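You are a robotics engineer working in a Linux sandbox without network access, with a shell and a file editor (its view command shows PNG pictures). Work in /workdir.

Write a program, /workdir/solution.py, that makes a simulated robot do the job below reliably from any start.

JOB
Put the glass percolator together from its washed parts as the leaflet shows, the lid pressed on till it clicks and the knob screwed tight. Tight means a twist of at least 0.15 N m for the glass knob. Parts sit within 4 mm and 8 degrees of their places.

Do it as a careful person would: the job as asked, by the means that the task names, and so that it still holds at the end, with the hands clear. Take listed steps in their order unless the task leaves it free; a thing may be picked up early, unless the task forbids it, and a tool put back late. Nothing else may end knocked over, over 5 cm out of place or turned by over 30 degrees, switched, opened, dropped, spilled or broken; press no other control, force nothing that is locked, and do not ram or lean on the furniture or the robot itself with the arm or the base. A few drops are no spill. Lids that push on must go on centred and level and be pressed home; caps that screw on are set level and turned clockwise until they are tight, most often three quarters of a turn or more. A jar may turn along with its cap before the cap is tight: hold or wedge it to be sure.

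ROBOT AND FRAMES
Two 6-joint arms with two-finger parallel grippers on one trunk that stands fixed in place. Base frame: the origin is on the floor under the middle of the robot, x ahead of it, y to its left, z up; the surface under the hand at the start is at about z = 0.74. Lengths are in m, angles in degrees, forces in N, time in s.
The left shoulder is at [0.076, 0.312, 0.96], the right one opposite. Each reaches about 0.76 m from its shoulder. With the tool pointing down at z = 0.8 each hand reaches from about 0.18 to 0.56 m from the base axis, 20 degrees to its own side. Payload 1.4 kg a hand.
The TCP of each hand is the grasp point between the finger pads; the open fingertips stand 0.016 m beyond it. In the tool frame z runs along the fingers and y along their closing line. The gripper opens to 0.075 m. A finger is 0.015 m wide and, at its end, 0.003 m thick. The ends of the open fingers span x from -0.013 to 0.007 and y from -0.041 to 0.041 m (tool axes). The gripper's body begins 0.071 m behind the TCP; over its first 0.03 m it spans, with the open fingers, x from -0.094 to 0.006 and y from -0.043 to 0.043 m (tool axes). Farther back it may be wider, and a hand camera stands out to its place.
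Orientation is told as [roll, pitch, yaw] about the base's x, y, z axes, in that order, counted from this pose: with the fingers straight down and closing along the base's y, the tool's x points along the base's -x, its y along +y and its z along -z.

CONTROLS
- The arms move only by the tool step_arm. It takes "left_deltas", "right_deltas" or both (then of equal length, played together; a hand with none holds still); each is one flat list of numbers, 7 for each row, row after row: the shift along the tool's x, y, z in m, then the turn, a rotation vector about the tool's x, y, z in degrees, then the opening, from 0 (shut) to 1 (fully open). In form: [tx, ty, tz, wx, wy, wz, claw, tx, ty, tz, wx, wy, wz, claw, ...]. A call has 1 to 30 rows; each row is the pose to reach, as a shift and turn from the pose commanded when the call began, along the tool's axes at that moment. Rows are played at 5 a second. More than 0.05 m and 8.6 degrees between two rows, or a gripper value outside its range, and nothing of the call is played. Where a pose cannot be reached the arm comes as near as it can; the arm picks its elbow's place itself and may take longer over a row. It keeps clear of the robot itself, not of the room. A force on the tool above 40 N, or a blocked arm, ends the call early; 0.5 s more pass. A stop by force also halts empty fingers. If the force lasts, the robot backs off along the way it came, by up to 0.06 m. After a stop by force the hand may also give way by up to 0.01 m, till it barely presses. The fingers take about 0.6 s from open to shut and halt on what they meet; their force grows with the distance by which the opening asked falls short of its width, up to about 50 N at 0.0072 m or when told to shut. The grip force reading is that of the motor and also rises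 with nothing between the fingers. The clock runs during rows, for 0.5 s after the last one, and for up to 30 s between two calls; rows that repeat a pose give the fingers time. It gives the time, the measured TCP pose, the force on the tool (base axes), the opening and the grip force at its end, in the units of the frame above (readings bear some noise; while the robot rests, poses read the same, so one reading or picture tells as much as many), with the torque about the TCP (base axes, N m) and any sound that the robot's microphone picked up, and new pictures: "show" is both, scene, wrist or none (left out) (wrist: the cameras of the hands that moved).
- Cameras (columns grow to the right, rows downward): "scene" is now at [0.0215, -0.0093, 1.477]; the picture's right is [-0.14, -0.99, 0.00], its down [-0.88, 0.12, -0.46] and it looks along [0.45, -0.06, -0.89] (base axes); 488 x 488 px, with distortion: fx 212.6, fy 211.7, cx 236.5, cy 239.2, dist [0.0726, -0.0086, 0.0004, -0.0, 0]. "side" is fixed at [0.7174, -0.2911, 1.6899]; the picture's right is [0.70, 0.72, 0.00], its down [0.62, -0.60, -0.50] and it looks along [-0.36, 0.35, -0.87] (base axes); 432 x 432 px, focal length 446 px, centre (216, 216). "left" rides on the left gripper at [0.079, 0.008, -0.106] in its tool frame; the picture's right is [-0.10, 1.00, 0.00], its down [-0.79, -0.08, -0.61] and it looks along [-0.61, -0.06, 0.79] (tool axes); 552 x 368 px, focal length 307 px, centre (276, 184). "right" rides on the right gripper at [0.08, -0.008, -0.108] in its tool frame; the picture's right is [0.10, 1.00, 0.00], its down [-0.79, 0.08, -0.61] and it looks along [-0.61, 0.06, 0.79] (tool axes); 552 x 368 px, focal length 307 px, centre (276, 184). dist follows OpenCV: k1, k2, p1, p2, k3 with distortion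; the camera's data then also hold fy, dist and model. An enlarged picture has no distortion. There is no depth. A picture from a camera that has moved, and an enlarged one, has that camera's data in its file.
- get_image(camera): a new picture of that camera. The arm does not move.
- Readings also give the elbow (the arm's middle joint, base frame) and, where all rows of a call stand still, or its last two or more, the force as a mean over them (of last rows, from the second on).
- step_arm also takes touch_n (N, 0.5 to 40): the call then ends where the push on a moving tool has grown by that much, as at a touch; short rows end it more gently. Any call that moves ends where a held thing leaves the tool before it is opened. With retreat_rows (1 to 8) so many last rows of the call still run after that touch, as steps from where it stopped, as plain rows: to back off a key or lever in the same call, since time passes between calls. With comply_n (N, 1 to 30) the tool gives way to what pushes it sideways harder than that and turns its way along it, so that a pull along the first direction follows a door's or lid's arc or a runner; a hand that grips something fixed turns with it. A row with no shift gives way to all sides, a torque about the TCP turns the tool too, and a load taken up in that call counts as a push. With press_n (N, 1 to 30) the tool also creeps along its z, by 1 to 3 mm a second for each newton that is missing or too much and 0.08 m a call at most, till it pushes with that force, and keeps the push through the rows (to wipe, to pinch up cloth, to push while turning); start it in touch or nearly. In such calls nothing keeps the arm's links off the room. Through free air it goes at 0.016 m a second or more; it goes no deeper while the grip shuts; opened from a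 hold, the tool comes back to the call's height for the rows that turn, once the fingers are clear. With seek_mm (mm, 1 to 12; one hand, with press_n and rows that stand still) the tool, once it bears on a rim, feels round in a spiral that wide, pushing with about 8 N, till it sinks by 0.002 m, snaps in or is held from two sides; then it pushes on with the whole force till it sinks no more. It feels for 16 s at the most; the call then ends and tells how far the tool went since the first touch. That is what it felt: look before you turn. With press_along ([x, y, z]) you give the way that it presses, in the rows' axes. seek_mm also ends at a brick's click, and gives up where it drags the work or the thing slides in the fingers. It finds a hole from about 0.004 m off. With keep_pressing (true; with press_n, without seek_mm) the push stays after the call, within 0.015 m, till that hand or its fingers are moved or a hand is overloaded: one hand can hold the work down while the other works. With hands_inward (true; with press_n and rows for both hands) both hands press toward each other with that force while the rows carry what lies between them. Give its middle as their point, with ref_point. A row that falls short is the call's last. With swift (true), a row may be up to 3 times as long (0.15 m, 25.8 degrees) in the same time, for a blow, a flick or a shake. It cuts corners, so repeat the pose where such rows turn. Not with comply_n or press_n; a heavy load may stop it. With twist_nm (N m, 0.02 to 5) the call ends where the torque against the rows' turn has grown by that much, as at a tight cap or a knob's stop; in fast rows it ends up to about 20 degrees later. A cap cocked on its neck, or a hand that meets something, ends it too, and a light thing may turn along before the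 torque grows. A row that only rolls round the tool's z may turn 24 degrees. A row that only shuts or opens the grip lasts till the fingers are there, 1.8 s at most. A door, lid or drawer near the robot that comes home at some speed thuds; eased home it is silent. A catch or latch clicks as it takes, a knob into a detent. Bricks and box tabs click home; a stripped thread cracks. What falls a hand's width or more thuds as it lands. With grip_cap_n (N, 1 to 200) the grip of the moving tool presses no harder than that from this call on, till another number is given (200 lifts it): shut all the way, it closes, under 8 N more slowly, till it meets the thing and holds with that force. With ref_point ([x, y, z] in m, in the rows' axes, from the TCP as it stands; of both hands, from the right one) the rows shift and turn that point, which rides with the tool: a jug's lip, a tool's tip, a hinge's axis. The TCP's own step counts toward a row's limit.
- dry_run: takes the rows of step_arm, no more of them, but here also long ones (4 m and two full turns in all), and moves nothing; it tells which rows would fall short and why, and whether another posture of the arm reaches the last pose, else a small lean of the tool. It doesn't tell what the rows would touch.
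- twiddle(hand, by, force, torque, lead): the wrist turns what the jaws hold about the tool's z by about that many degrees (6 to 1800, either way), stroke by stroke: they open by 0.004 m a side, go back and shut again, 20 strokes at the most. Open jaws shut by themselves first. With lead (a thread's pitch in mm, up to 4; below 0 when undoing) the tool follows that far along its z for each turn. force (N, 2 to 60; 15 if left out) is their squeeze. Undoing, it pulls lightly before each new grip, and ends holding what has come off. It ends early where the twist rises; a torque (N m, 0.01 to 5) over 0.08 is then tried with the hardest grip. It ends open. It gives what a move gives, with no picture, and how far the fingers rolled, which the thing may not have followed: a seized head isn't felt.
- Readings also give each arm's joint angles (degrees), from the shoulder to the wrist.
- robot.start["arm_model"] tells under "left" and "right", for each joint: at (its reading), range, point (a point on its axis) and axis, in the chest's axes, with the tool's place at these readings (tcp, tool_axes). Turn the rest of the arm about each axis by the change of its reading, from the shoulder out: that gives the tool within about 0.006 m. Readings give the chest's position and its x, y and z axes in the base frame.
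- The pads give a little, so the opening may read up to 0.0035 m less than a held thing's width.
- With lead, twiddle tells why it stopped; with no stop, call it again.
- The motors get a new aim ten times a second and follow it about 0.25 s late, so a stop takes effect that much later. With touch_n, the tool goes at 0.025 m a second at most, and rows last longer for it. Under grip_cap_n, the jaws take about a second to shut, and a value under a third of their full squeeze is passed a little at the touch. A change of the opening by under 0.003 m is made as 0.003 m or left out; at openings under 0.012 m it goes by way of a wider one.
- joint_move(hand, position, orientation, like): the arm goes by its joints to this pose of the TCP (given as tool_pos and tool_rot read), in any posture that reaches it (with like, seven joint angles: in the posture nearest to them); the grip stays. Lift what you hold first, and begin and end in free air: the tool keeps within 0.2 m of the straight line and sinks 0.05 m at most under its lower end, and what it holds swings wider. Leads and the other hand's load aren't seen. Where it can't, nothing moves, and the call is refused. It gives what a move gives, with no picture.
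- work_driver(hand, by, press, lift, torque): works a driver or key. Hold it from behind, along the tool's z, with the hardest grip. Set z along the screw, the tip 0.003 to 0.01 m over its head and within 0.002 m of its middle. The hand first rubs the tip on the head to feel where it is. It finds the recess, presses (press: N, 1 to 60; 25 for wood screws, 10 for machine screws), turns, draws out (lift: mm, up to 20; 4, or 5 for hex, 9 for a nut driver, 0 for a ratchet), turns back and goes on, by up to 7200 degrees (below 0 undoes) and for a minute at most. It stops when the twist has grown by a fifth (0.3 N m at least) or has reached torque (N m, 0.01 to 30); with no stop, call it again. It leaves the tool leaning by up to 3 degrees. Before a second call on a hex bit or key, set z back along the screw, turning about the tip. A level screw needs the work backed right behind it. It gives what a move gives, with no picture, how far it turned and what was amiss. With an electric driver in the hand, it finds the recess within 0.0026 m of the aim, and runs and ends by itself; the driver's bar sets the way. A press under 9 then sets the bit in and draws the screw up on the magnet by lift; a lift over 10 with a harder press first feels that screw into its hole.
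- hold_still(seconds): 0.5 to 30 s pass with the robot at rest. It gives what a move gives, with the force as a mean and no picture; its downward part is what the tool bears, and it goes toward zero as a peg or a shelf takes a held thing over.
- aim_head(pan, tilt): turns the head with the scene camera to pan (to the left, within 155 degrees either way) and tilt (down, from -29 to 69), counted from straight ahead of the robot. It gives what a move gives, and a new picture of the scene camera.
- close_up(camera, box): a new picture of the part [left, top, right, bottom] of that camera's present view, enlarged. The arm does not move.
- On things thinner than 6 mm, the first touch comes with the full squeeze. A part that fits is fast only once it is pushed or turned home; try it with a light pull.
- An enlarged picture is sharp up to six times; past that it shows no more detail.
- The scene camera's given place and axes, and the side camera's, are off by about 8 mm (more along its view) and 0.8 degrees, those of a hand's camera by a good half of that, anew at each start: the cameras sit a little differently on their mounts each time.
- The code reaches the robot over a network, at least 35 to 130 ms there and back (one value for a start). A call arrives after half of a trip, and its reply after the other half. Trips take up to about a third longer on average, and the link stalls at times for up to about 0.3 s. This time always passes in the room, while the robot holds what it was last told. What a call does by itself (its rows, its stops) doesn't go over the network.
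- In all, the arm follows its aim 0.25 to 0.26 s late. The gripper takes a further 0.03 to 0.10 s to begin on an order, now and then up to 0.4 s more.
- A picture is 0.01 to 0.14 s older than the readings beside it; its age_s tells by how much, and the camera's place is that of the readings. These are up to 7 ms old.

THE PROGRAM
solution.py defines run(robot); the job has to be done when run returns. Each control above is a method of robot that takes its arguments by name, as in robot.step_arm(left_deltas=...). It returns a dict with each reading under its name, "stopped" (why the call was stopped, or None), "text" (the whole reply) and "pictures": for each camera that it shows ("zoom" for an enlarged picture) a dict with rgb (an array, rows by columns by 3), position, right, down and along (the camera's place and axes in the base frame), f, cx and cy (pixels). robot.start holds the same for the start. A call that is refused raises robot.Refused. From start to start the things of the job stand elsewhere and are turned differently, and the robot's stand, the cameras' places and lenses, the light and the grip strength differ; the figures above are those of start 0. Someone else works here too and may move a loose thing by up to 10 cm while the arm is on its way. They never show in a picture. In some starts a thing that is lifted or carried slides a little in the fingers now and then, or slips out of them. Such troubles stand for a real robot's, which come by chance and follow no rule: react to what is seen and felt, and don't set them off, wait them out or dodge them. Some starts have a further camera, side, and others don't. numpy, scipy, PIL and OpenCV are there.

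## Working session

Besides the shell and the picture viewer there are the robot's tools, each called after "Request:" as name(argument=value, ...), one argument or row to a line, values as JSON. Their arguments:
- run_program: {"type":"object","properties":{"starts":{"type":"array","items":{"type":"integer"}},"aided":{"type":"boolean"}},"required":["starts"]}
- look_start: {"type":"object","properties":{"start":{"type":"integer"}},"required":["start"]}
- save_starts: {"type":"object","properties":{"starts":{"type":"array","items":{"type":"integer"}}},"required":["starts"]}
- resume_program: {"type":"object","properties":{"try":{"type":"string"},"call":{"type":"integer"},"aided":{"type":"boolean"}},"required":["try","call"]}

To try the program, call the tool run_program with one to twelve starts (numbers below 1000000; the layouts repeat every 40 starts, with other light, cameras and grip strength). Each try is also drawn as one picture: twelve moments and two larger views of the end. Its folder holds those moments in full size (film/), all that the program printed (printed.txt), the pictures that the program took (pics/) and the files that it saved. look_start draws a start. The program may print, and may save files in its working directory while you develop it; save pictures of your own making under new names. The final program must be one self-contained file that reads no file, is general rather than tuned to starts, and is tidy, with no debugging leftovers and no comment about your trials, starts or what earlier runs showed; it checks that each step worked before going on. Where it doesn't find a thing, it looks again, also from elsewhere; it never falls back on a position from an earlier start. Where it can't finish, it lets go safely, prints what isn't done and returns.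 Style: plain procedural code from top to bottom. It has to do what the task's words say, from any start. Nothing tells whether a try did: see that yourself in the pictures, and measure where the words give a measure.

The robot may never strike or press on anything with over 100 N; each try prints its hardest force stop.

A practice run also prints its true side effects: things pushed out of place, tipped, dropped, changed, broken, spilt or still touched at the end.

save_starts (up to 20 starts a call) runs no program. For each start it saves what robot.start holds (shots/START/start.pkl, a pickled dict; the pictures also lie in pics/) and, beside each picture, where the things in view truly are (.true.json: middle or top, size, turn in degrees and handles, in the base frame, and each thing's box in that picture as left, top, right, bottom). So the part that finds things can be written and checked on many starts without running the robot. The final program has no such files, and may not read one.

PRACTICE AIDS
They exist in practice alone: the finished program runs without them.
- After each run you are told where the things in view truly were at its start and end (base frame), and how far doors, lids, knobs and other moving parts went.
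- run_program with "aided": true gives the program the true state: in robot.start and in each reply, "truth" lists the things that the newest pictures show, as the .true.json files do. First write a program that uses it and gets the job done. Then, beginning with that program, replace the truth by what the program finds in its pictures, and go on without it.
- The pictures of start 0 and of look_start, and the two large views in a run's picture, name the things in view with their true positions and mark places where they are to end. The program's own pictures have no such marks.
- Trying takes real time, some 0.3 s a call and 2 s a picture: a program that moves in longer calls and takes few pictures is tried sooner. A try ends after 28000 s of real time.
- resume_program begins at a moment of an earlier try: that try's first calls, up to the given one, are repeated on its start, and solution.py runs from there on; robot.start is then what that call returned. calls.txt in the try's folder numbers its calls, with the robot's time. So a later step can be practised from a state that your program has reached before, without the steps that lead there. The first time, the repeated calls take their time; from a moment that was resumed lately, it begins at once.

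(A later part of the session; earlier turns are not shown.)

```bash
cd /workdir; cp -r src src_ctx16; cd dev; (python3 rt.py 0 1 2 3 4 5 6 7 8 9 10 11 12 13 > ../tmp/rt_a.txt 2>&1 &) ; python3 rt.py 14 15 16 17 18 19 20 21 22 23 24 25 26 27 > ../tmp/rt_b.txt 2>&1; sleep 5; cat ../tmp/rt_a.txt ../tmp/rt_b.txt
```

```text
 0 9s ste:l-22(0) spr:r-28(1) col:l28(6)>l-22(0) bas:r-22(0) fil:r-22(0) pla:l-22(0) lid:r-22(0) rin:l-22(0) kno:r-22(1)
 1 9s ste:r-28(0) spr:l-22(7) col:r-28(1) bas:r-22(0) fil:r-22(0) pla:l-22(0) lid:r-22(0) rin:l-22(0) kno:r-22(0)
 2 6s ste:l-34(1) spr:l-28(1) col:l-22(0) bas:r-22(0) fil:r-22(0) pla:r-46(5)>r-22(0) lid:r-22(0) rin:l-22(1) kno:r-22(0)
 3 3s ste:l-28(0) spr:l-22(0) col:l-22(0) bas:r-22(0) fil:l-28(0) pla:r-22(0) lid:r-22(0) rin:l-22(0) kno:r-22(0)
 4 3s ste:l-40(2) spr:l-28(1) col:l-28(1) bas:r-22(0) fil:r-22(0) pla:l-28(1) lid:r-22(0) rin:r-22(0) kno:r-22(0)
 5 3s ste:l-40(2) spr:l-28(1) col:l-28(0) bas:r-40(2) fil:r-22(0) pla:r-22(0) lid:r-22(0) rin:l-28(1) kno:r-22(0)
 6 9s ste:l-40(2) spr:r-28(2) col:r-22(1) bas:r-22(0) fil:r-28(1) pla:l-28(0) lid:r-22(0) rin:l-28(2) kno:r-22(9)
 7 4s ste:r-22(0) spr:r-28(1) col:l-28(1) bas:l-28(0) fil:r-22(0) pla:r-22(0) lid:r-22(0) rin:r-22(0) kno:r-22(0)
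 8 21s ste:r-22(0) spr:l-22(2)>r-28(1) col:l-22(2)>r-22(1) bas:r-22(0) fil:r-22(1) pla:l-22(1)>r-22(0) lid:r0(3)>r-22(0) rin:r-22(0) kno:r-22(0)
 9 4s ste:l-22(0) spr:l-28(1) col:l-22(0) bas:r-28(1) fil:r-22(0) pla:l-22(0) lid:l-22(0) rin:l-22(1) kno:r-28(1)
10 14s ste:l10(4)>r-22(0) spr:l-28(1) col:l-22(0) bas:l-22(0) fil:l-46(5)>l-22(0) pla:l-22(0) lid:l-22(0) rin:l10(5)>l-22(0) kno:l-46(9)>l-22(0)
11 3s ste:l-34(1) spr:l-22(1) col:l-22(0) bas:r-34(1) fil:r-34(1) pla:l-22(0) lid:l-22(0) rin:l-22(0) kno:r-34(1)
12 7s ste:r-22(0) spr:r-22(1) col:l-28(2)>r-22(0) bas:r-22(0) fil:r-22(0) pla:r-22(0) lid:r-22(0) rin:r-22(0) kno:r-22(0)
13 4s ste:l-40(2) spr:r-22(1) col:r-34(1) bas:r-22(0) fil:r-22(0) pla:l-28(1) lid:r-22(0) rin:r-22(1) kno:r-22(0)
14 4s ste:l-22(0) spr:l-22(1) col:l-22(0) bas:l-22(0) fil:r-22(0) pla:l-22(0) lid:l-28(0) rin:l-22(0) kno:r-22(1)
15 16s ste:r-28(1) spr:l-28(1) col:r-22(7) bas:r-22(0) fil:r-22(0) pla:r-22(0) lid:r-22(1) rin:r-28(1) kno:r10(4)>r-22(0)
16 10s ste:r-28(0) spr:l-22(3)>r-28(1) col:r-28(1) bas:r-22(0) fil:r-22(0) pla:l-34(1) lid:r-22(0) rin:r-22(0) kno:r-22(1)
17 12s ste:l-22(0) spr:l-22(2) col:l-22(0) bas:r-22(0) fil:l-22(0) pla:l10(4)>l-22(0) lid:r-22(0) rin:l-16(1) kno:r20(4)>l-22(0)
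18 3s ste:l-22(0) spr:l-22(1) col:l-22(1) bas:r-22(0) fil:r-22(1) pla:l-22(0) lid:r-22(0) rin:l-22(0) kno:r-22(0)
19 4s ste:l-28(1) spr:l-28(1) col:l-28(1) bas:r-22(0) fil:r-22(0) pla:l-22(0) lid:r-22(0) rin:l-22(0) kno:r-22(0)
20 9s ste:r-34(1) spr:l-28(1) col:DRAGl-75,-58,[-0.09  0.  ]>l-40(4) bas:r-22(0) fil:r-22(0) pla:l-34(1) lid:r-22(0) rin:l-28(1) kno:r-22(0)
21 15s ste:l-34(2) spr:l-22(7) col:l-34(4) bas:r-22(0) fil:r-22(0) pla:r-22(0) lid:r-22(0) rin:r-22(0) kno:r-22(0)
22 21s ste:l-28(0) spr:l-46(8)>l-28(1) col:l-22(0) bas:r-22(0) fil:r-22(0) pla:l-22(0) lid:r0(3)>r-22(0) rin:l10(6)>r-22(0) kno:r-22(0)
23 11s ste:r-40(2) spr:l-22(2)>r-28(1) col:r-28(1) bas:r-28(0) fil:DRAGr-45,-58,[-0.12 -0.03]>r-34(1) pla:r-22(0) lid:r-28(0) rin:l-22(3)>r-28(0) kno:r-28(0)
24 3s ste:r-22(1) spr:r-28(1) col:l-34(2) bas:r-22(0) fil:r-22(0) pla:r-22(0) lid:r-22(0) rin:r-22(0) kno:r-22(0)
25 11s ste:l-28(0) spr:l-28(1) col:l-22(1) bas:l-22(0) fil:r-22(2)>l-22(0) pla:l-22(1) lid:l-22(0) rin:l-22(0) kno:r-22(1)>l-22(0)
26 13s ste:r-40(2) spr:l-46(7)>r-28(0) col:l-22(1)>r-22(0) bas:r-22(0) fil:r-22(1) pla:l-22(1)>r-22(0) lid:r-22(0) rin:r-22(0) kno:r-22(0)
27 3s ste:l-40(2) spr:r-28(1) col:l-34(2) bas:r-22(0) fil:r-22(0) pla:l-34(1) lid:r-22(0) rin:l-34(1) kno:r-22(1)
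```

```bash
cd /workdir; python3 dev/final.py
```

```text
unused top ['run']
2612 lines; over 130: 0 over 120: 0
```

```bash
cd /workdir; cp solution.py tmp/final_v3.py
```

```text
(no output)
```

Request:
run_program(
  starts=[220,223,210,222,226,206,201,215,221,208,472,217],
)

```text
start 220: the program ran to its end; ended at 1348 s after 695 calls; force stops 0; side effects: none; picture: runs/084_start220/film.png
truly, at the start (base frame, m): percolator pot middle [0.404, -0.127, 0.806], turned -34.0 degrees; pump stem middle [0.595, -0.107, 0.811], turned -83.0 degrees; basket spring middle [0.597, 0.182, 0.749], turned 84.0 degrees; brass collar middle [0.736, 0.045, 0.744], turned 62.0 degrees; coffee basket middle [0.506, -0.411, 0.758], turned 120.0 degrees; mesh filter middle [0.506, -0.295, 0.75], turned -122.0 degrees; spreader plate middle [0.57, 0.006, 0.748], turned 123.0 degrees; sealing ring middle [0.33, 0.024, 0.762], turned -113.0 degrees; pot lid middle [0.351, -0.328, 0.756], turned -78.0 degrees; glass knob middle [0.383, -0.454, 0.754], turned 15.0 degrees; draining board middle [0.35, 0.07, 0.75], turned -113.0 degrees
truly, at the end (base frame, m): percolator pot middle [0.403, -0.127, 0.806], turned -35.0 degrees; pump stem middle [0.392, -0.12, 0.815], turned -72.0 degrees; basket spring middle [0.391, -0.119, 0.811], turned 63.0 degrees; brass collar middle [0.392, -0.12, 0.824], turned 86.0 degrees; coffee basket middle [0.391, -0.119, 0.847], turned 159.0 degrees; mesh filter middle [0.391, -0.119, 0.841], turned -112.0 degrees; spreader plate middle [0.391, -0.12, 0.872], turned 101.0 degrees; sealing ring middle [0.393, -0.12, 0.885], turned -137.0 degrees; pot lid middle [0.393, -0.12, 0.881], turned -64.0 degrees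; glass knob middle [0.393, -0.12, 0.901], turned 50.0 degrees
fitted: the pump stem
fitted: the basket spring
brass collar: the brass collar is not where it was
fitted: the brass collar
fitted: the coffee basket
fitted: the mesh filter
fitted: the spreader plate
fitted: the pot lid
fitted: the sealing ring
fitted: the glass knob
The percolator is put together.

start 223: the program ran to its end; ended at 1550 s after 822 calls; force stops 0; side effects: none; picture: runs/084_start223/film.png
truly, at the start (base frame, m): percolator pot middle [0.533, -0.124, 0.806], turned -177.0 degrees; pump stem middle [0.587, -0.02, 0.811], turned -32.0 degrees; basket spring middle [0.45, 0.363, 0.749], turned -122.0 degrees; brass collar middle [0.507, 0.018, 0.744], turned -2.0 degrees; coffee basket middle [0.438, -0.234, 0.758], turned 75.0 degrees; mesh filter middle [0.774, -0.234, 0.75], turned -22.0 degrees; spreader plate middle [0.404, 0.106, 0.748], turned 1.0 degrees; sealing ring middle [0.535, 0.204, 0.762], turned -79.0 degrees; pot lid middle [0.573, -0.33, 0.756], turned 100.0 degrees; glass knob middle [0.405, -0.022, 0.754], turned 79.0 degrees; draining board middle [0.526, 0.253, 0.75], turned -79.0 degrees
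truly, at the end (base frame, m): percolator pot middle [0.533, -0.125, 0.806], turned 170.0 degrees; pump stem middle [0.544, -0.127, 0.815], turned -53.0 degrees; basket spring middle [0.543, -0.127, 0.811], turned 123.0 degrees; brass collar middle [0.544, -0.128, 0.824], turned -41.0 degrees; coffee basket middle [0.544, -0.128, 0.847], turned 69.0 degrees; mesh filter middle [0.544, -0.128, 0.841], turned -13.0 degrees; spreader plate middle [0.544, -0.127, 0.872], turned -36.0 degrees; sealing ring middle [0.546, -0.127, 0.885], turned -180.0 degrees; pot lid middle [0.545, -0.127, 0.881], turned 83.0 degrees; glass knob middle [0.545, -0.127, 0.901], turned 7.0 degrees
fitted: the pump stem
basket spring: the basket spring is not where it was
fitted: the basket spring
fitted: the brass collar
fitted: the coffee basket
fitted: the mesh filter
fitted: the spreader plate
fitted: the pot lid
fitted: the sealing ring
fitted: the glass knob
The percolator is put together.

start 210: the program ran to its end; ended at 1560 s after 886 calls; force stops 0; side effects: none; picture: runs/084_start210/film.png
truly, at the start (base frame, m): percolator pot middle [0.44, -0.02, 0.806], turned 113.0 degrees; pump stem middle [0.206, 0.272, 0.811], turned 140.0 degrees; brass collar middle [0.378, 0.319, 0.744], turned -177.0 degrees; coffee basket middle [0.502, 0.133, 0.758], turned -116.0 degrees; mesh filter middle [0.687, 0.103, 0.75], turned -66.0 degrees; spreader plate middle [0.526, 0.312, 0.748], turned -80.0 degrees; sealing ring middle [0.202, 0.395, 0.762], turned -33.0 degrees; pot lid middle [0.331, 0.229, 0.756], turned -15.0 degrees; glass knob middle [0.723, 0.179, 0.754], turned -81.0 degrees; draining board middle [0.159, 0.421, 0.75], turned -33.0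 degrees; leaflet middle [0.588, 0.48, 0.873], turned -43.0 degrees
truly, at the end (base frame, m): percolator pot middle [0.44, -0.021, 0.806], turned 108.0 degrees; pump stem middle [0.442, -0.032, 0.815], turned 64.0 degrees; brass collar middle [0.442, -0.032, 0.824], turned 120.0 degrees; coffee basket middle [0.442, -0.031, 0.847], turned -148.0 degrees; mesh filter middle [0.442, -0.031, 0.841], turned -97.0 degrees; spreader plate middle [0.442, -0.031, 0.872], turned -95.0 degrees; sealing ring middle [0.443, -0.032, 0.885], turned -130.0 degrees; pot lid middle [0.444, -0.033, 0.881], turned -42.0 degrees; glass knob middle [0.444, -0.033, 0.901], turned -133.0 degrees; draining board middle [0.154, 0.42, 0.75], turned -34.0 degrees
fitted: the pump stem
fitted: the basket spring
fitted: the brass collar
fitted: the coffee basket
fitted: the mesh filter
spreader plate: the spreader plate is not where it was
fitted: the spreader plate
fitted: the pot lid
fitted: the sealing ring
fitted: the glass knob
The percolator is put together.

start 222: the program did not end by itself; ended at 20 s after 19 calls; force stops 0; side effects: none; picture: runs/084_start222/film.png
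truly, at the start (base frame, m): percolator pot middle [0.432, 0.006, 0.806], turned 114.0 degrees; pump stem middle [0.292, 0.005, 0.811], turned -104.0 degrees; basket spring middle [0.573, 0.22, 0.746], turned -52.0 degrees; brass collar middle [0.422, 0.186, 0.744], turned 36.0 degrees; coffee basket middle [0.485, -0.148, 0.758], turned 164.0 degrees; mesh filter middle [0.52, -0.29, 0.75], turned 19.0 degrees; spreader plate middle [0.536, 0.195, 0.748], turned -87.0 degrees; sealing ring middle [0.192, 0.095, 0.762], turned -92.0 degrees; pot lid middle [0.218, -0.368, 0.756], turned 172.0 degrees; glass knob middle [0.364, -0.414, 0.754], turned 144.0 degrees; draining board middle [0.194, 0.145, 0.75], turned -92.0 degrees
truly, at the end (base frame, m): percolator pot middle [0.432, 0.006, 0.806], turned 114.0 degrees; pump stem middle [0.292, 0.005, 0.811], turned -104.0 degrees; basket spring middle [0.573, 0.22, 0.746], turned -52.0 degrees; brass collar middle [0.422, 0.186, 0.744], turned 36.0 degrees; coffee basket middle [0.485, -0.148, 0.758], turned 164.0 degrees; mesh filter middle [0.52, -0.29, 0.75], turned 19.0 degrees; spreader plate middle [0.536, 0.195, 0.748], turned -87.0 degrees; sealing ring middle [0.192, 0.095, 0.762], turned -92.0 degrees; pot lid middle [0.218, -0.368, 0.756], turned 172.0 degrees; glass knob middle [0.364, -0.414, 0.754], turned 144.0 degrees; draining board middle [0.194, 0.145, 0.75], turned -92.0 degrees

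start 226: the program ran to its end; ended at 1386 s after 690 calls; force stops 0; side effects: none; picture: runs/084_start226/film.png
truly, at the start (base frame, m): percolator pot middle [0.418, -0.257, 0.806], turned -165.0 degrees; pump stem middle [0.589, -0.026, 0.811], turned -157.0 degrees; basket spring middle [0.483, 0.242, 0.746], turned -133.0 degrees; brass collar middle [0.585, 0.163, 0.744], turned 14.0 degrees; coffee basket middle [0.484, -0.132, 0.758], turned 5.0 degrees; mesh filter middle [0.571, -0.214, 0.75], turned 29.0 degrees; spreader plate middle [0.514, 0.212, 0.748], turned -95.0 degrees; sealing ring middle [0.35, 0.128, 0.762], turned -89.0 degrees; pot lid middle [0.439, -0.452, 0.756], turned -6.0 degrees; glass knob middle [0.582, -0.384, 0.754], turned -16.0 degrees; draining board middle [0.349, 0.178, 0.75], turned -89.0 degrees
truly, at the end (base frame, m): percolator pot middle [0.418, -0.258, 0.806], turned -169.0 degrees; pump stem middle [0.431, -0.255, 0.815], turned 178.0 degrees; basket spring middle [0.43, -0.255, 0.811], turned -164.0 degrees; brass collar middle [0.43, -0.255, 0.824], turned -29.0 degrees; coffee basket middle [0.43, -0.255, 0.847], turned -5.0 degrees; mesh filter middle [0.43, -0.255, 0.841], turned 94.0 degrees; spreader plate middle [0.431, -0.255, 0.872], turned -149.0 degrees; sealing ring middle [0.431, -0.255, 0.885], turned -96.0 degrees; pot lid middle [0.431, -0.255, 0.881], turned 3.0 degrees; glass knob middle [0.431, -0.255, 0.901], turned -17.0 degrees
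fitted: the pump stem
fitted: the basket spring
fitted: the brass collar
fitted: the coffee basket
fitted: the mesh filter
fitted: the spreader plate
fitted: the pot lid
fitted: the sealing ring
fitted: the glass knob
The percolator is put together.

start 206: the program ran to its end; ended at 1366 s after 686 calls; force stops 0; side effects: none; picture: runs/084_start206/film.png
truly, at the start (base frame, m): percolator pot middle [0.453, -0.078, 0.806], turned -92.0 degrees; pump stem middle [0.518, 0.212, 0.811], turned 28.0 degrees; basket spring middle [0.415, 0.059, 0.749], turned 65.0 degrees; brass collar middle [0.338, 0.013, 0.744], turned 108.0 degrees; coffee basket middle [0.526, -0.306, 0.758], turned 104.0 degrees; mesh filter middle [0.346, -0.068, 0.75], turned 76.0 degrees; spreader plate middle [0.617, 0.183, 0.748], turned -94.0 degrees; sealing ring middle [0.319, 0.24, 0.762], turned -106.0 degrees; pot lid middle [0.384, -0.275, 0.756], turned -2.0 degrees; glass knob middle [0.547, -0.087, 0.754], turned 44.0 degrees; draining board middle [0.333, 0.288, 0.75], turned -106.0 degrees
truly, at the end (base frame, m): percolator pot middle [0.45, -0.07, 0.806], turned -92.0 degrees; pump stem middle [0.45, -0.057, 0.815], turned 16.0 degrees; basket spring middle [0.45, -0.057, 0.811], turned 22.0 degrees; brass collar middle [0.45, -0.057, 0.824], turned 139.0 degrees; coffee basket middle [0.45, -0.057, 0.847], turned 133.0 degrees; mesh filter middle [0.45, -0.057, 0.841], turned 105.0 degrees; spreader plate middle [0.451, -0.057, 0.872], turned -120.0 degrees; sealing ring middle [0.45, -0.057, 0.885], turned -149.0 degrees; pot lid middle [0.45, -0.058, 0.881], turned 15.0 degrees; glass knob middle [0.45, -0.058, 0.901], turned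 -22.0 degrees; draining board middle [0.333, 0.288, 0.75], turned -106.0 degrees
fitted: the pump stem
fitted: the basket spring
fitted: the brass collar
fitted: the coffee basket
fitted: the mesh filter
fitted: the spreader plate
fitted: the pot lid
fitted: the sealing ring
fitted: the glass knob
The percolator is put together.

start 201: the program ran to its end; ended at 1014 s after 658 calls; force stops 0; side effects: none; picture: runs/084_start201/film.png
truly, at the start (base frame, m): percolator pot middle [0.458, 0.014, 0.806], turned 35.0 degrees; pump stem middle [0.259, 0.029, 0.811], turned -94.0 degrees; basket spring middle [0.412, 0.332, 0.749], turned -138.0 degrees; brass collar middle [0.424, 0.154, 0.744], turned 75.0 degrees; coffee basket middle [0.506, -0.243, 0.758], turned 101.0 degrees; mesh filter middle [0.284, -0.112, 0.75], turned -30.0 degrees; spreader plate middle [0.543, 0.287, 0.748], turned -18.0 degrees; sealing ring middle [0.353, 0.221, 0.762], turned -98.0 degrees; pot lid middle [0.396, -0.315, 0.756], turned 80.0 degrees; glass knob middle [0.463, -0.119, 0.754], turned 154.0 degrees; draining board middle [0.36, 0.27, 0.75], turned -98.0 degrees
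truly, at the end (base frame, m): percolator pot middle [0.459, 0.014, 0.806], turned 34.0 degrees; pump stem middle [0.447, 0.006, 0.815], turned -118.0 degrees; basket spring middle [0.446, 0.006, 0.811], turned 167.0 degrees; brass collar middle [0.446, 0.007, 0.824], turned 69.0 degrees; coffee basket middle [0.446, 0.006, 0.847], turned 123.0 degrees; mesh filter middle [0.447, 0.006, 0.841], turned -35.0 degrees; spreader plate middle [0.447, 0.007, 0.872], turned -56.0 degrees; sealing ring middle [0.448, 0.006, 0.885], turned -141.0 degrees; pot lid middle [0.448, 0.006, 0.881], turned 108.0 degrees; glass knob middle [0.448, 0.006, 0.901], turned 157.0 degrees; draining board middle [0.36, 0.27, 0.75], turned -98.0 degrees
fitted: the pump stem
fitted: the basket spring
fitted: the brass collar
fitted: the coffee basket
fitted: the mesh filter
fitted: the spreader plate
fitted: the pot lid
fitted: the sealing ring
fitted: the glass knob
The percolator is put together.

start 215: the program ran to its end; ended at 1030 s after 672 calls; force stops 0; side effects: none; picture: runs/084_start215/film.png
truly, at the start (base frame, m): percolator pot middle [0.469, -0.042, 0.806], turned 116.0 degrees; pump stem middle [0.23, 0.11, 0.811], turned 144.0 degrees; basket spring middle [0.356, 0.343, 0.749], turned 33.0 degrees; brass collar middle [0.362, -0.132, 0.746], turned 55.0 degrees; coffee basket middle [0.439, -0.199, 0.758], turned 75.0 degrees; mesh filter middle [0.414, -0.357, 0.75], turned 157.0 degrees; spreader plate middle [0.335, -0.155, 0.748], turned 68.0 degrees; sealing ring middle [0.366, 0.166, 0.762], turned -92.0 degrees; pot lid middle [0.284, -0.299, 0.756], turned 0.0 degrees; glass knob middle [0.233, -0.064, 0.754], turned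 -53.0 degrees; draining board middle [0.368, 0.216, 0.75], turned -92.0 degrees
truly, at the end (base frame, m): percolator pot middle [0.47, -0.042, 0.806], turned 115.0 degrees; pump stem middle [0.474, -0.054, 0.815], turned 109.0 degrees; basket spring middle [0.473, -0.054, 0.811], turned -38.0 degrees; brass collar middle [0.473, -0.054, 0.824], turned 23.0 degrees; coffee basket middle [0.473, -0.054, 0.847], turned 90.0 degrees; mesh filter middle [0.473, -0.054, 0.841], turned -173.0 degrees; spreader plate middle [0.473, -0.054, 0.872], turned 68.0 degrees; sealing ring middle [0.475, -0.054, 0.885], turned -131.0 degrees; pot lid middle [0.475, -0.053, 0.881], turned -37.0 degrees; glass knob middle [0.475, -0.053, 0.901], turned -100.0 degrees
fitted: the pump stem
fitted: the basket spring
fitted: the brass collar
fitted: the coffee basket
fitted: the mesh filter
fitted: the spreader plate
fitted: the pot lid
fitted: the sealing ring
fitted: the glass knob
The percolator is put together.

start 221: the program ran to its end; ended at 1057 s after 664 calls; force stops 0; side effects: none; picture: runs/084_start221/film.png
truly, at the start (base frame, m): percolator pot middle [0.431, -0.065, 0.806], turned -90.0 degrees; pump stem middle [0.58, 0.03, 0.811], turned 170.0 degrees; basket spring middle [0.392, 0.251, 0.749], turned -151.0 degrees; brass collar middle [0.447, 0.058, 0.744], turned -111.0 degrees; coffee basket middle [0.545, -0.134, 0.758], turned -82.0 degrees; mesh filter middle [0.385, -0.374, 0.75], turned 68.0 degrees; spreader plate middle [0.28, 0.143, 0.748], turned 89.0 degrees; sealing ring middle [0.376, 0.105, 0.762], turned -89.0 degrees; pot lid middle [0.302, -0.193, 0.756], turned 112.0 degrees; glass knob middle [0.449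, -0.22, 0.754], turned 12.0 degrees; draining board middle [0.375, 0.155, 0.75], turned -89.0 degrees
truly, at the end (base frame, m): percolator pot middle [0.431, -0.064, 0.806], turned -92.0 degrees; pump stem middle [0.43, -0.051, 0.815], turned -177.0 degrees; basket spring middle [0.43, -0.051, 0.811], turned 55.0 degrees; brass collar middle [0.43, -0.052, 0.824], turned -2.0 degrees; coffee basket middle [0.43, -0.051, 0.847], turned -75.0 degrees; mesh filter middle [0.43, -0.051, 0.841], turned 145.0 degrees; spreader plate middle [0.43, -0.051, 0.872], turned 62.0 degrees; sealing ring middle [0.432, -0.051, 0.885], turned -149.0 degrees; pot lid middle [0.432, -0.051, 0.881], turned 124.0 degrees; glass knob middle [0.432, -0.051, 0.901], turned 7.0 degrees
fitted: the pump stem
fitted: the basket spring
fitted: the brass collar
fitted: the coffee basket
fitted: the mesh filter
fitted: the spreader plate
pot lid: the pot lid is not where it was
fitted: the pot lid
fitted: the sealing ring
fitted: the glass knob
The percolator is put together.

start 208: the program ran to its end; ended at 1442 s after 723 calls; force stops 0; side effects: none; picture: runs/084_start208/film.png
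truly, at the start (base frame, m): percolator pot middle [0.405, -0.186, 0.806], turned 128.0 degrees; pump stem middle [0.368, -0.015, 0.811], turned 109.0 degrees; basket spring middle [0.346, 0.291, 0.749], turned 111.0 degrees; brass collar middle [0.539, 0.216, 0.744], turned 88.0 degrees; coffee basket middle [0.422, -0.355, 0.758], turned -87.0 degrees; mesh filter middle [0.259, -0.147, 0.75], turned 49.0 degrees; spreader plate middle [0.478, 0.212, 0.748], turned 159.0 degrees; sealing ring middle [0.355, 0.074, 0.762], turned -84.0 degrees; pot lid middle [0.23, -0.345, 0.756], turned -6.0 degrees; glass knob middle [0.334, -0.522, 0.754], turned 118.0 degrees; draining board middle [0.35, 0.124, 0.75], turned -84.0 degrees
truly, at the end (base frame, m): percolator pot middle [0.405, -0.188, 0.806], turned 124.0 degrees; pump stem middle [0.411, -0.198, 0.815], turned 75.0 degrees; basket spring middle [0.41, -0.199, 0.811], turned 79.0 degrees; brass collar middle [0.411, -0.198, 0.824], turned -37.0 degrees; coffee basket middle [0.41, -0.198, 0.847], turned -62.0 degrees; mesh filter middle [0.411, -0.198, 0.841], turned -29.0 degrees; spreader plate middle [0.411, -0.198, 0.872], turned 116.0 degrees; sealing ring middle [0.412, -0.199, 0.885], turned -104.0 degrees; pot lid middle [0.412, -0.199, 0.881], turned 12.0 degrees; glass knob middle [0.412, -0.199, 0.901], turned 154.0 degrees
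fitted: the pump stem
basket spring: the basket spring is not under the hand
fitted: the basket spring
fitted: the brass collar
coffee basket: the right arm stopped: stopped in row 6 (right hand): the held thing left the tool; the commanded pose is now the measured one
fitted: the coffee basket
fitted: the mesh filter
fitted: the spreader plate
fitted: the pot lid
fitted: the sealing ring
fitted: the glass knob
The percolator is put together.

start 472: the program ran to its end; ended at 1687 s after 869 calls; force stops 0; side effects: none; picture: runs/084_start472/film.png
truly, at the start (base frame, m): percolator pot middle [0.318, -0.036, 0.806], turned 91.0 degrees; pump stem middle [0.404, 0.142, 0.811], turned -138.0 degrees; basket spring middle [0.385, 0.317, 0.749], turned -78.0 degrees; brass collar middle [0.185, -0.02, 0.744], turned 16.0 degrees; coffee basket middle [0.473, -0.031, 0.758], turned -11.0 degrees; mesh filter middle [0.44, -0.142, 0.75], turned 137.0 degrees; spreader plate middle [0.45, 0.315, 0.748], turned -82.0 degrees; sealing ring middle [0.241, 0.261, 0.762], turned -124.0 degrees; pot lid middle [0.29, -0.277, 0.756], turned -125.0 degrees; glass knob middle [0.635, -0.191, 0.754], turned -36.0 degrees; draining board middle [0.269, 0.302, 0.75], turned -124.0 degrees; leaflet middle [0.687, 0.083, 0.873], turned -106.0 degrees
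truly, at the end (base frame, m): percolator pot middle [0.318, -0.04, 0.806], turned 86.0 degrees; pump stem middle [0.316, -0.052, 0.815], turned 176.0 degrees; basket spring middle [0.315, -0.052, 0.811], turned -168.0 degrees; brass collar middle [0.316, -0.053, 0.824], turned -74.0 degrees; coffee basket middle [0.315, -0.052, 0.847], turned -16.0 degrees; mesh filter middle [0.315, -0.052, 0.841], turned 174.0 degrees; spreader plate middle [0.316, -0.052, 0.872], turned -142.0 degrees; sealing ring middle [0.318, -0.053, 0.885], turned 72.0 degrees; pot lid middle [0.317, -0.052, 0.881], turned -127.0 degrees; glass knob middle [0.317, -0.052, 0.901], turned -80.0 degrees; draining board middle [0.276, 0.3, 0.75], turned -120.0 degrees
fitted: the pump stem
fitted: the basket spring
fitted: the brass collar
fitted: the coffee basket
fitted: the mesh filter
fitted: the spreader plate
pot lid: the pot lid is not where it was
fitted: the pot lid
fitted: the sealing ring
fitted: the glass knob
The percolator is put together.

start 217: the program ran to its end; ended at 1197 s after 734 calls; force stops 0; side effects: none; picture: runs/084_start217/film.png
truly, at the start (base frame, m): percolator pot middle [0.316, 0.055, 0.806], turned 141.0 degrees; pump stem middle [0.442, 0.449, 0.811], turned 177.0 degrees; basket spring middle [0.376, 0.363, 0.749], turned 7.0 degrees; brass collar middle [0.492, 0.051, 0.744], turned -88.0 degrees; coffee basket middle [0.553, -0.319, 0.758], turned 163.0 degrees; mesh filter middle [0.335, -0.106, 0.75], turned -6.0 degrees; spreader plate middle [0.227, 0.256, 0.748], turned -129.0 degrees; sealing ring middle [0.32, 0.27, 0.762], turned -90.0 degrees; pot lid middle [0.457, -0.183, 0.756], turned 66.0 degrees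; glass knob middle [0.201, -0.226, 0.754], turned -152.0 degrees; draining board middle [0.32, 0.32, 0.75], turned -90.0 degrees; leaflet middle [0.678, 0.111, 0.873], turned -93.0 degrees
truly, at the end (base frame, m): percolator pot middle [0.316, 0.055, 0.806], turned 139.0 degrees; pump stem middle [0.324, 0.047, 0.815], turned 119.0 degrees; basket spring middle [0.324, 0.047, 0.811], turned -37.0 degrees; brass collar middle [0.324, 0.046, 0.824], turned -101.0 degrees; coffee basket middle [0.323, 0.047, 0.847], turned -148.0 degrees; mesh filter middle [0.323, 0.047, 0.841], turned -5.0 degrees; spreader plate middle [0.324, 0.046, 0.872], turned -124.0 degrees; sealing ring middle [0.326, 0.047, 0.885], turned -134.0 degrees; pot lid middle [0.325, 0.047, 0.881], turned 90.0 degrees; glass knob middle [0.325, 0.047, 0.901], turned -106.0 degrees; draining board middle [0.321, 0.319, 0.75], turned -89.0 degrees
fitted: the pump stem
fitted: the basket spring
fitted: the brass collar
fitted: the coffee basket
fitted: the mesh filter
fitted: the spreader plate
fitted: the pot lid
fitted: the sealing ring
glass knob: the glass knob is not where it was
fitted: the glass knob
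The percolator is put together.
```

```bash
cd /workdir/runs/084_start222; ls -la . pics | head -60; cat printed.txt | tail -20; cat calls.txt; echo; head -24 ../084_start226/calls.txt; free -m; nproc
```

```text
.:
total 848
drwxr-xr-x   4 agent agent   4096 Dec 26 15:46 .
drwxr-xr-x 234 agent agent  12288 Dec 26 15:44 ..
-rw-r--r--   1 agent agent    344 Jan  1  1970 calls.txt
drwxr-xr-x   2 agent agent   4096 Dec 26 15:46 film
-rw-r--r--   1 agent agent 701277 Jan  1  1970 film.png
drwxr-xr-x   2 agent agent   4096 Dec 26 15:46 pics
-rw-r--r--   1 agent agent      0 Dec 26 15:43 printed.txt
-rw-r--r--   1 agent agent 132937 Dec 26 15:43 solution.py

pics:
total 5484
drwxr-xr-x 2 agent agent   4096 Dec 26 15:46 .
drwxr-xr-x 4 agent agent   4096 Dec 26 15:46 ..
-rw-r--r-- 1 agent agent    195 Jan  1  1970 000_left.json
-rw-r--r-- 1 agent agent 234283 Jan  1  1970 000_left.png
-rw-r--r-- 1 agent agent    195 Jan  1  1970 000_right.json
-rw-r--r-- 1 agent agent 307781 Jan  1  1970 000_right.png
-rw-r--r-- 1 agent agent    275 Jan  1  1970 000_scene.json
-rw-r--r-- 1 agent agent 367677 Jan  1  1970 000_scene.png
-rw-r--r-- 1 agent agent    193 Jan  1  1970 000_side.json
-rw-r--r-- 1 agent agent 329029 Jan  1  1970 000_side.png
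-rw-r--r-- 1 agent agent    198 Jan  1  1970 002_zoom.json
-rw-r--r-- 1 agent agent 235000 Jan  1  1970 002_zoom.png
-rw-r--r-- 1 agent agent    199 Jan  1  1970 004_zoom.json
-rw-r--r-- 1 agent agent 235194 Jan  1  1970 004_zoom.png
-rw-r--r-- 1 agent agent    197 Jan  1  1970 006_zoom.json
-rw-r--r-- 1 agent agent 307342 Jan  1  1970 006_zoom.png
-rw-r--r-- 1 agent agent    197 Jan  1  1970 009_zoom.json
-rw-r--r-- 1 agent agent 308720 Jan  1  1970 009_zoom.png
-rw-r--r-- 1 agent agent    273 Jan  1  1970 014_scene.json
-rw-r--r-- 1 agent agent 356128 Jan  1  1970 014_scene.png
-rw-r--r-- 1 agent agent    197 Jan  1  1970 015_zoom.json
-rw-r--r-- 1 agent agent 349511 Jan  1  1970 015_zoom.png
-rw-r--r-- 1 agent agent    195 Jan  1  1970 016_zoom.json
-rw-r--r-- 1 agent agent 344332 Jan  1  1970 016_zoom.png
-rw-r--r-- 1 agent agent    196 Jan  1  1970 017_zoom.json
-rw-r--r-- 1 agent agent 339082 Jan  1  1970 017_zoom.png
-rw-r--r-- 1 agent agent    196 Jan  1  1970 018_zoom.json
-rw-r--r-- 1 agent agent 347778 Jan  1  1970 018_zoom.png
-rw-r--r-- 1 agent agent    198 Jan  1  1970 019_zoom.json
-rw-r--r-- 1 agent agent 351937 Jan  1  1970 019_zoom.png
-rw-r--r-- 1 agent agent    197 Jan  1  1970 020_zoom.json
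-rw-r--r-- 1 agent agent 396921 Jan  1  1970 020_zoom.png
-rw-r--r-- 1 agent agent    198 Jan  1  1970 021_zoom.json
-rw-r--r-- 1 agent agent 354282 Jan  1  1970 021_zoom.png
-rw-r--r-- 1 agent agent    197 Jan  1  1970 022_zoom.json
-rw-r--r-- 1 agent agent 336104 Jan  1  1970 022_zoom.png
1 1.6 s step_arm
2 1.6 s close_up
3 3.0 s step_arm
4 3.1 s close_up
5 4.4 s step_arm
6 4.5 s close_up
7 6.0 s step_arm
8 6.1 s close_up
9 12.5 s step_arm
10 18.4 s step_arm
11 19.6 s aim_head
12 19.7 s close_up
13 19.8 s close_up
14 19.8 s close_up
15 19.9 s close_up
16 20.0 s close_up
17 20.0 s close_up
18 20.1 s close_up
19 20.1 s close_up

1 1.6 s step_arm
2 1.7 s close_up
3 3.2 s step_arm
4 3.3 s close_up
5 4.8 s step_arm
6 4.9 s close_up
7 6.6 s step_arm
8 6.7 s close_up
9 13.7 s step_arm
10 14.7 s step_arm
11 20.1 s step_arm
12 21.3 s aim_head
13 21.4 s close_up
14 21.6 s close_up
15 21.7 s close_up
16 21.8 s close_up
17 22.0 s close_up
18 22.1 s close_up
19 22.3 s close_up
20 22.4 s close_up
21 29.0 s step_arm
22 32.5 s step_arm
23 32.7 s close_up
24 36.0 s step_arm
               total        used        free      shared  buff/cache   available
Mem:            3984         437        3037          13         791        3547
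Swap:              0           0           0
2
```

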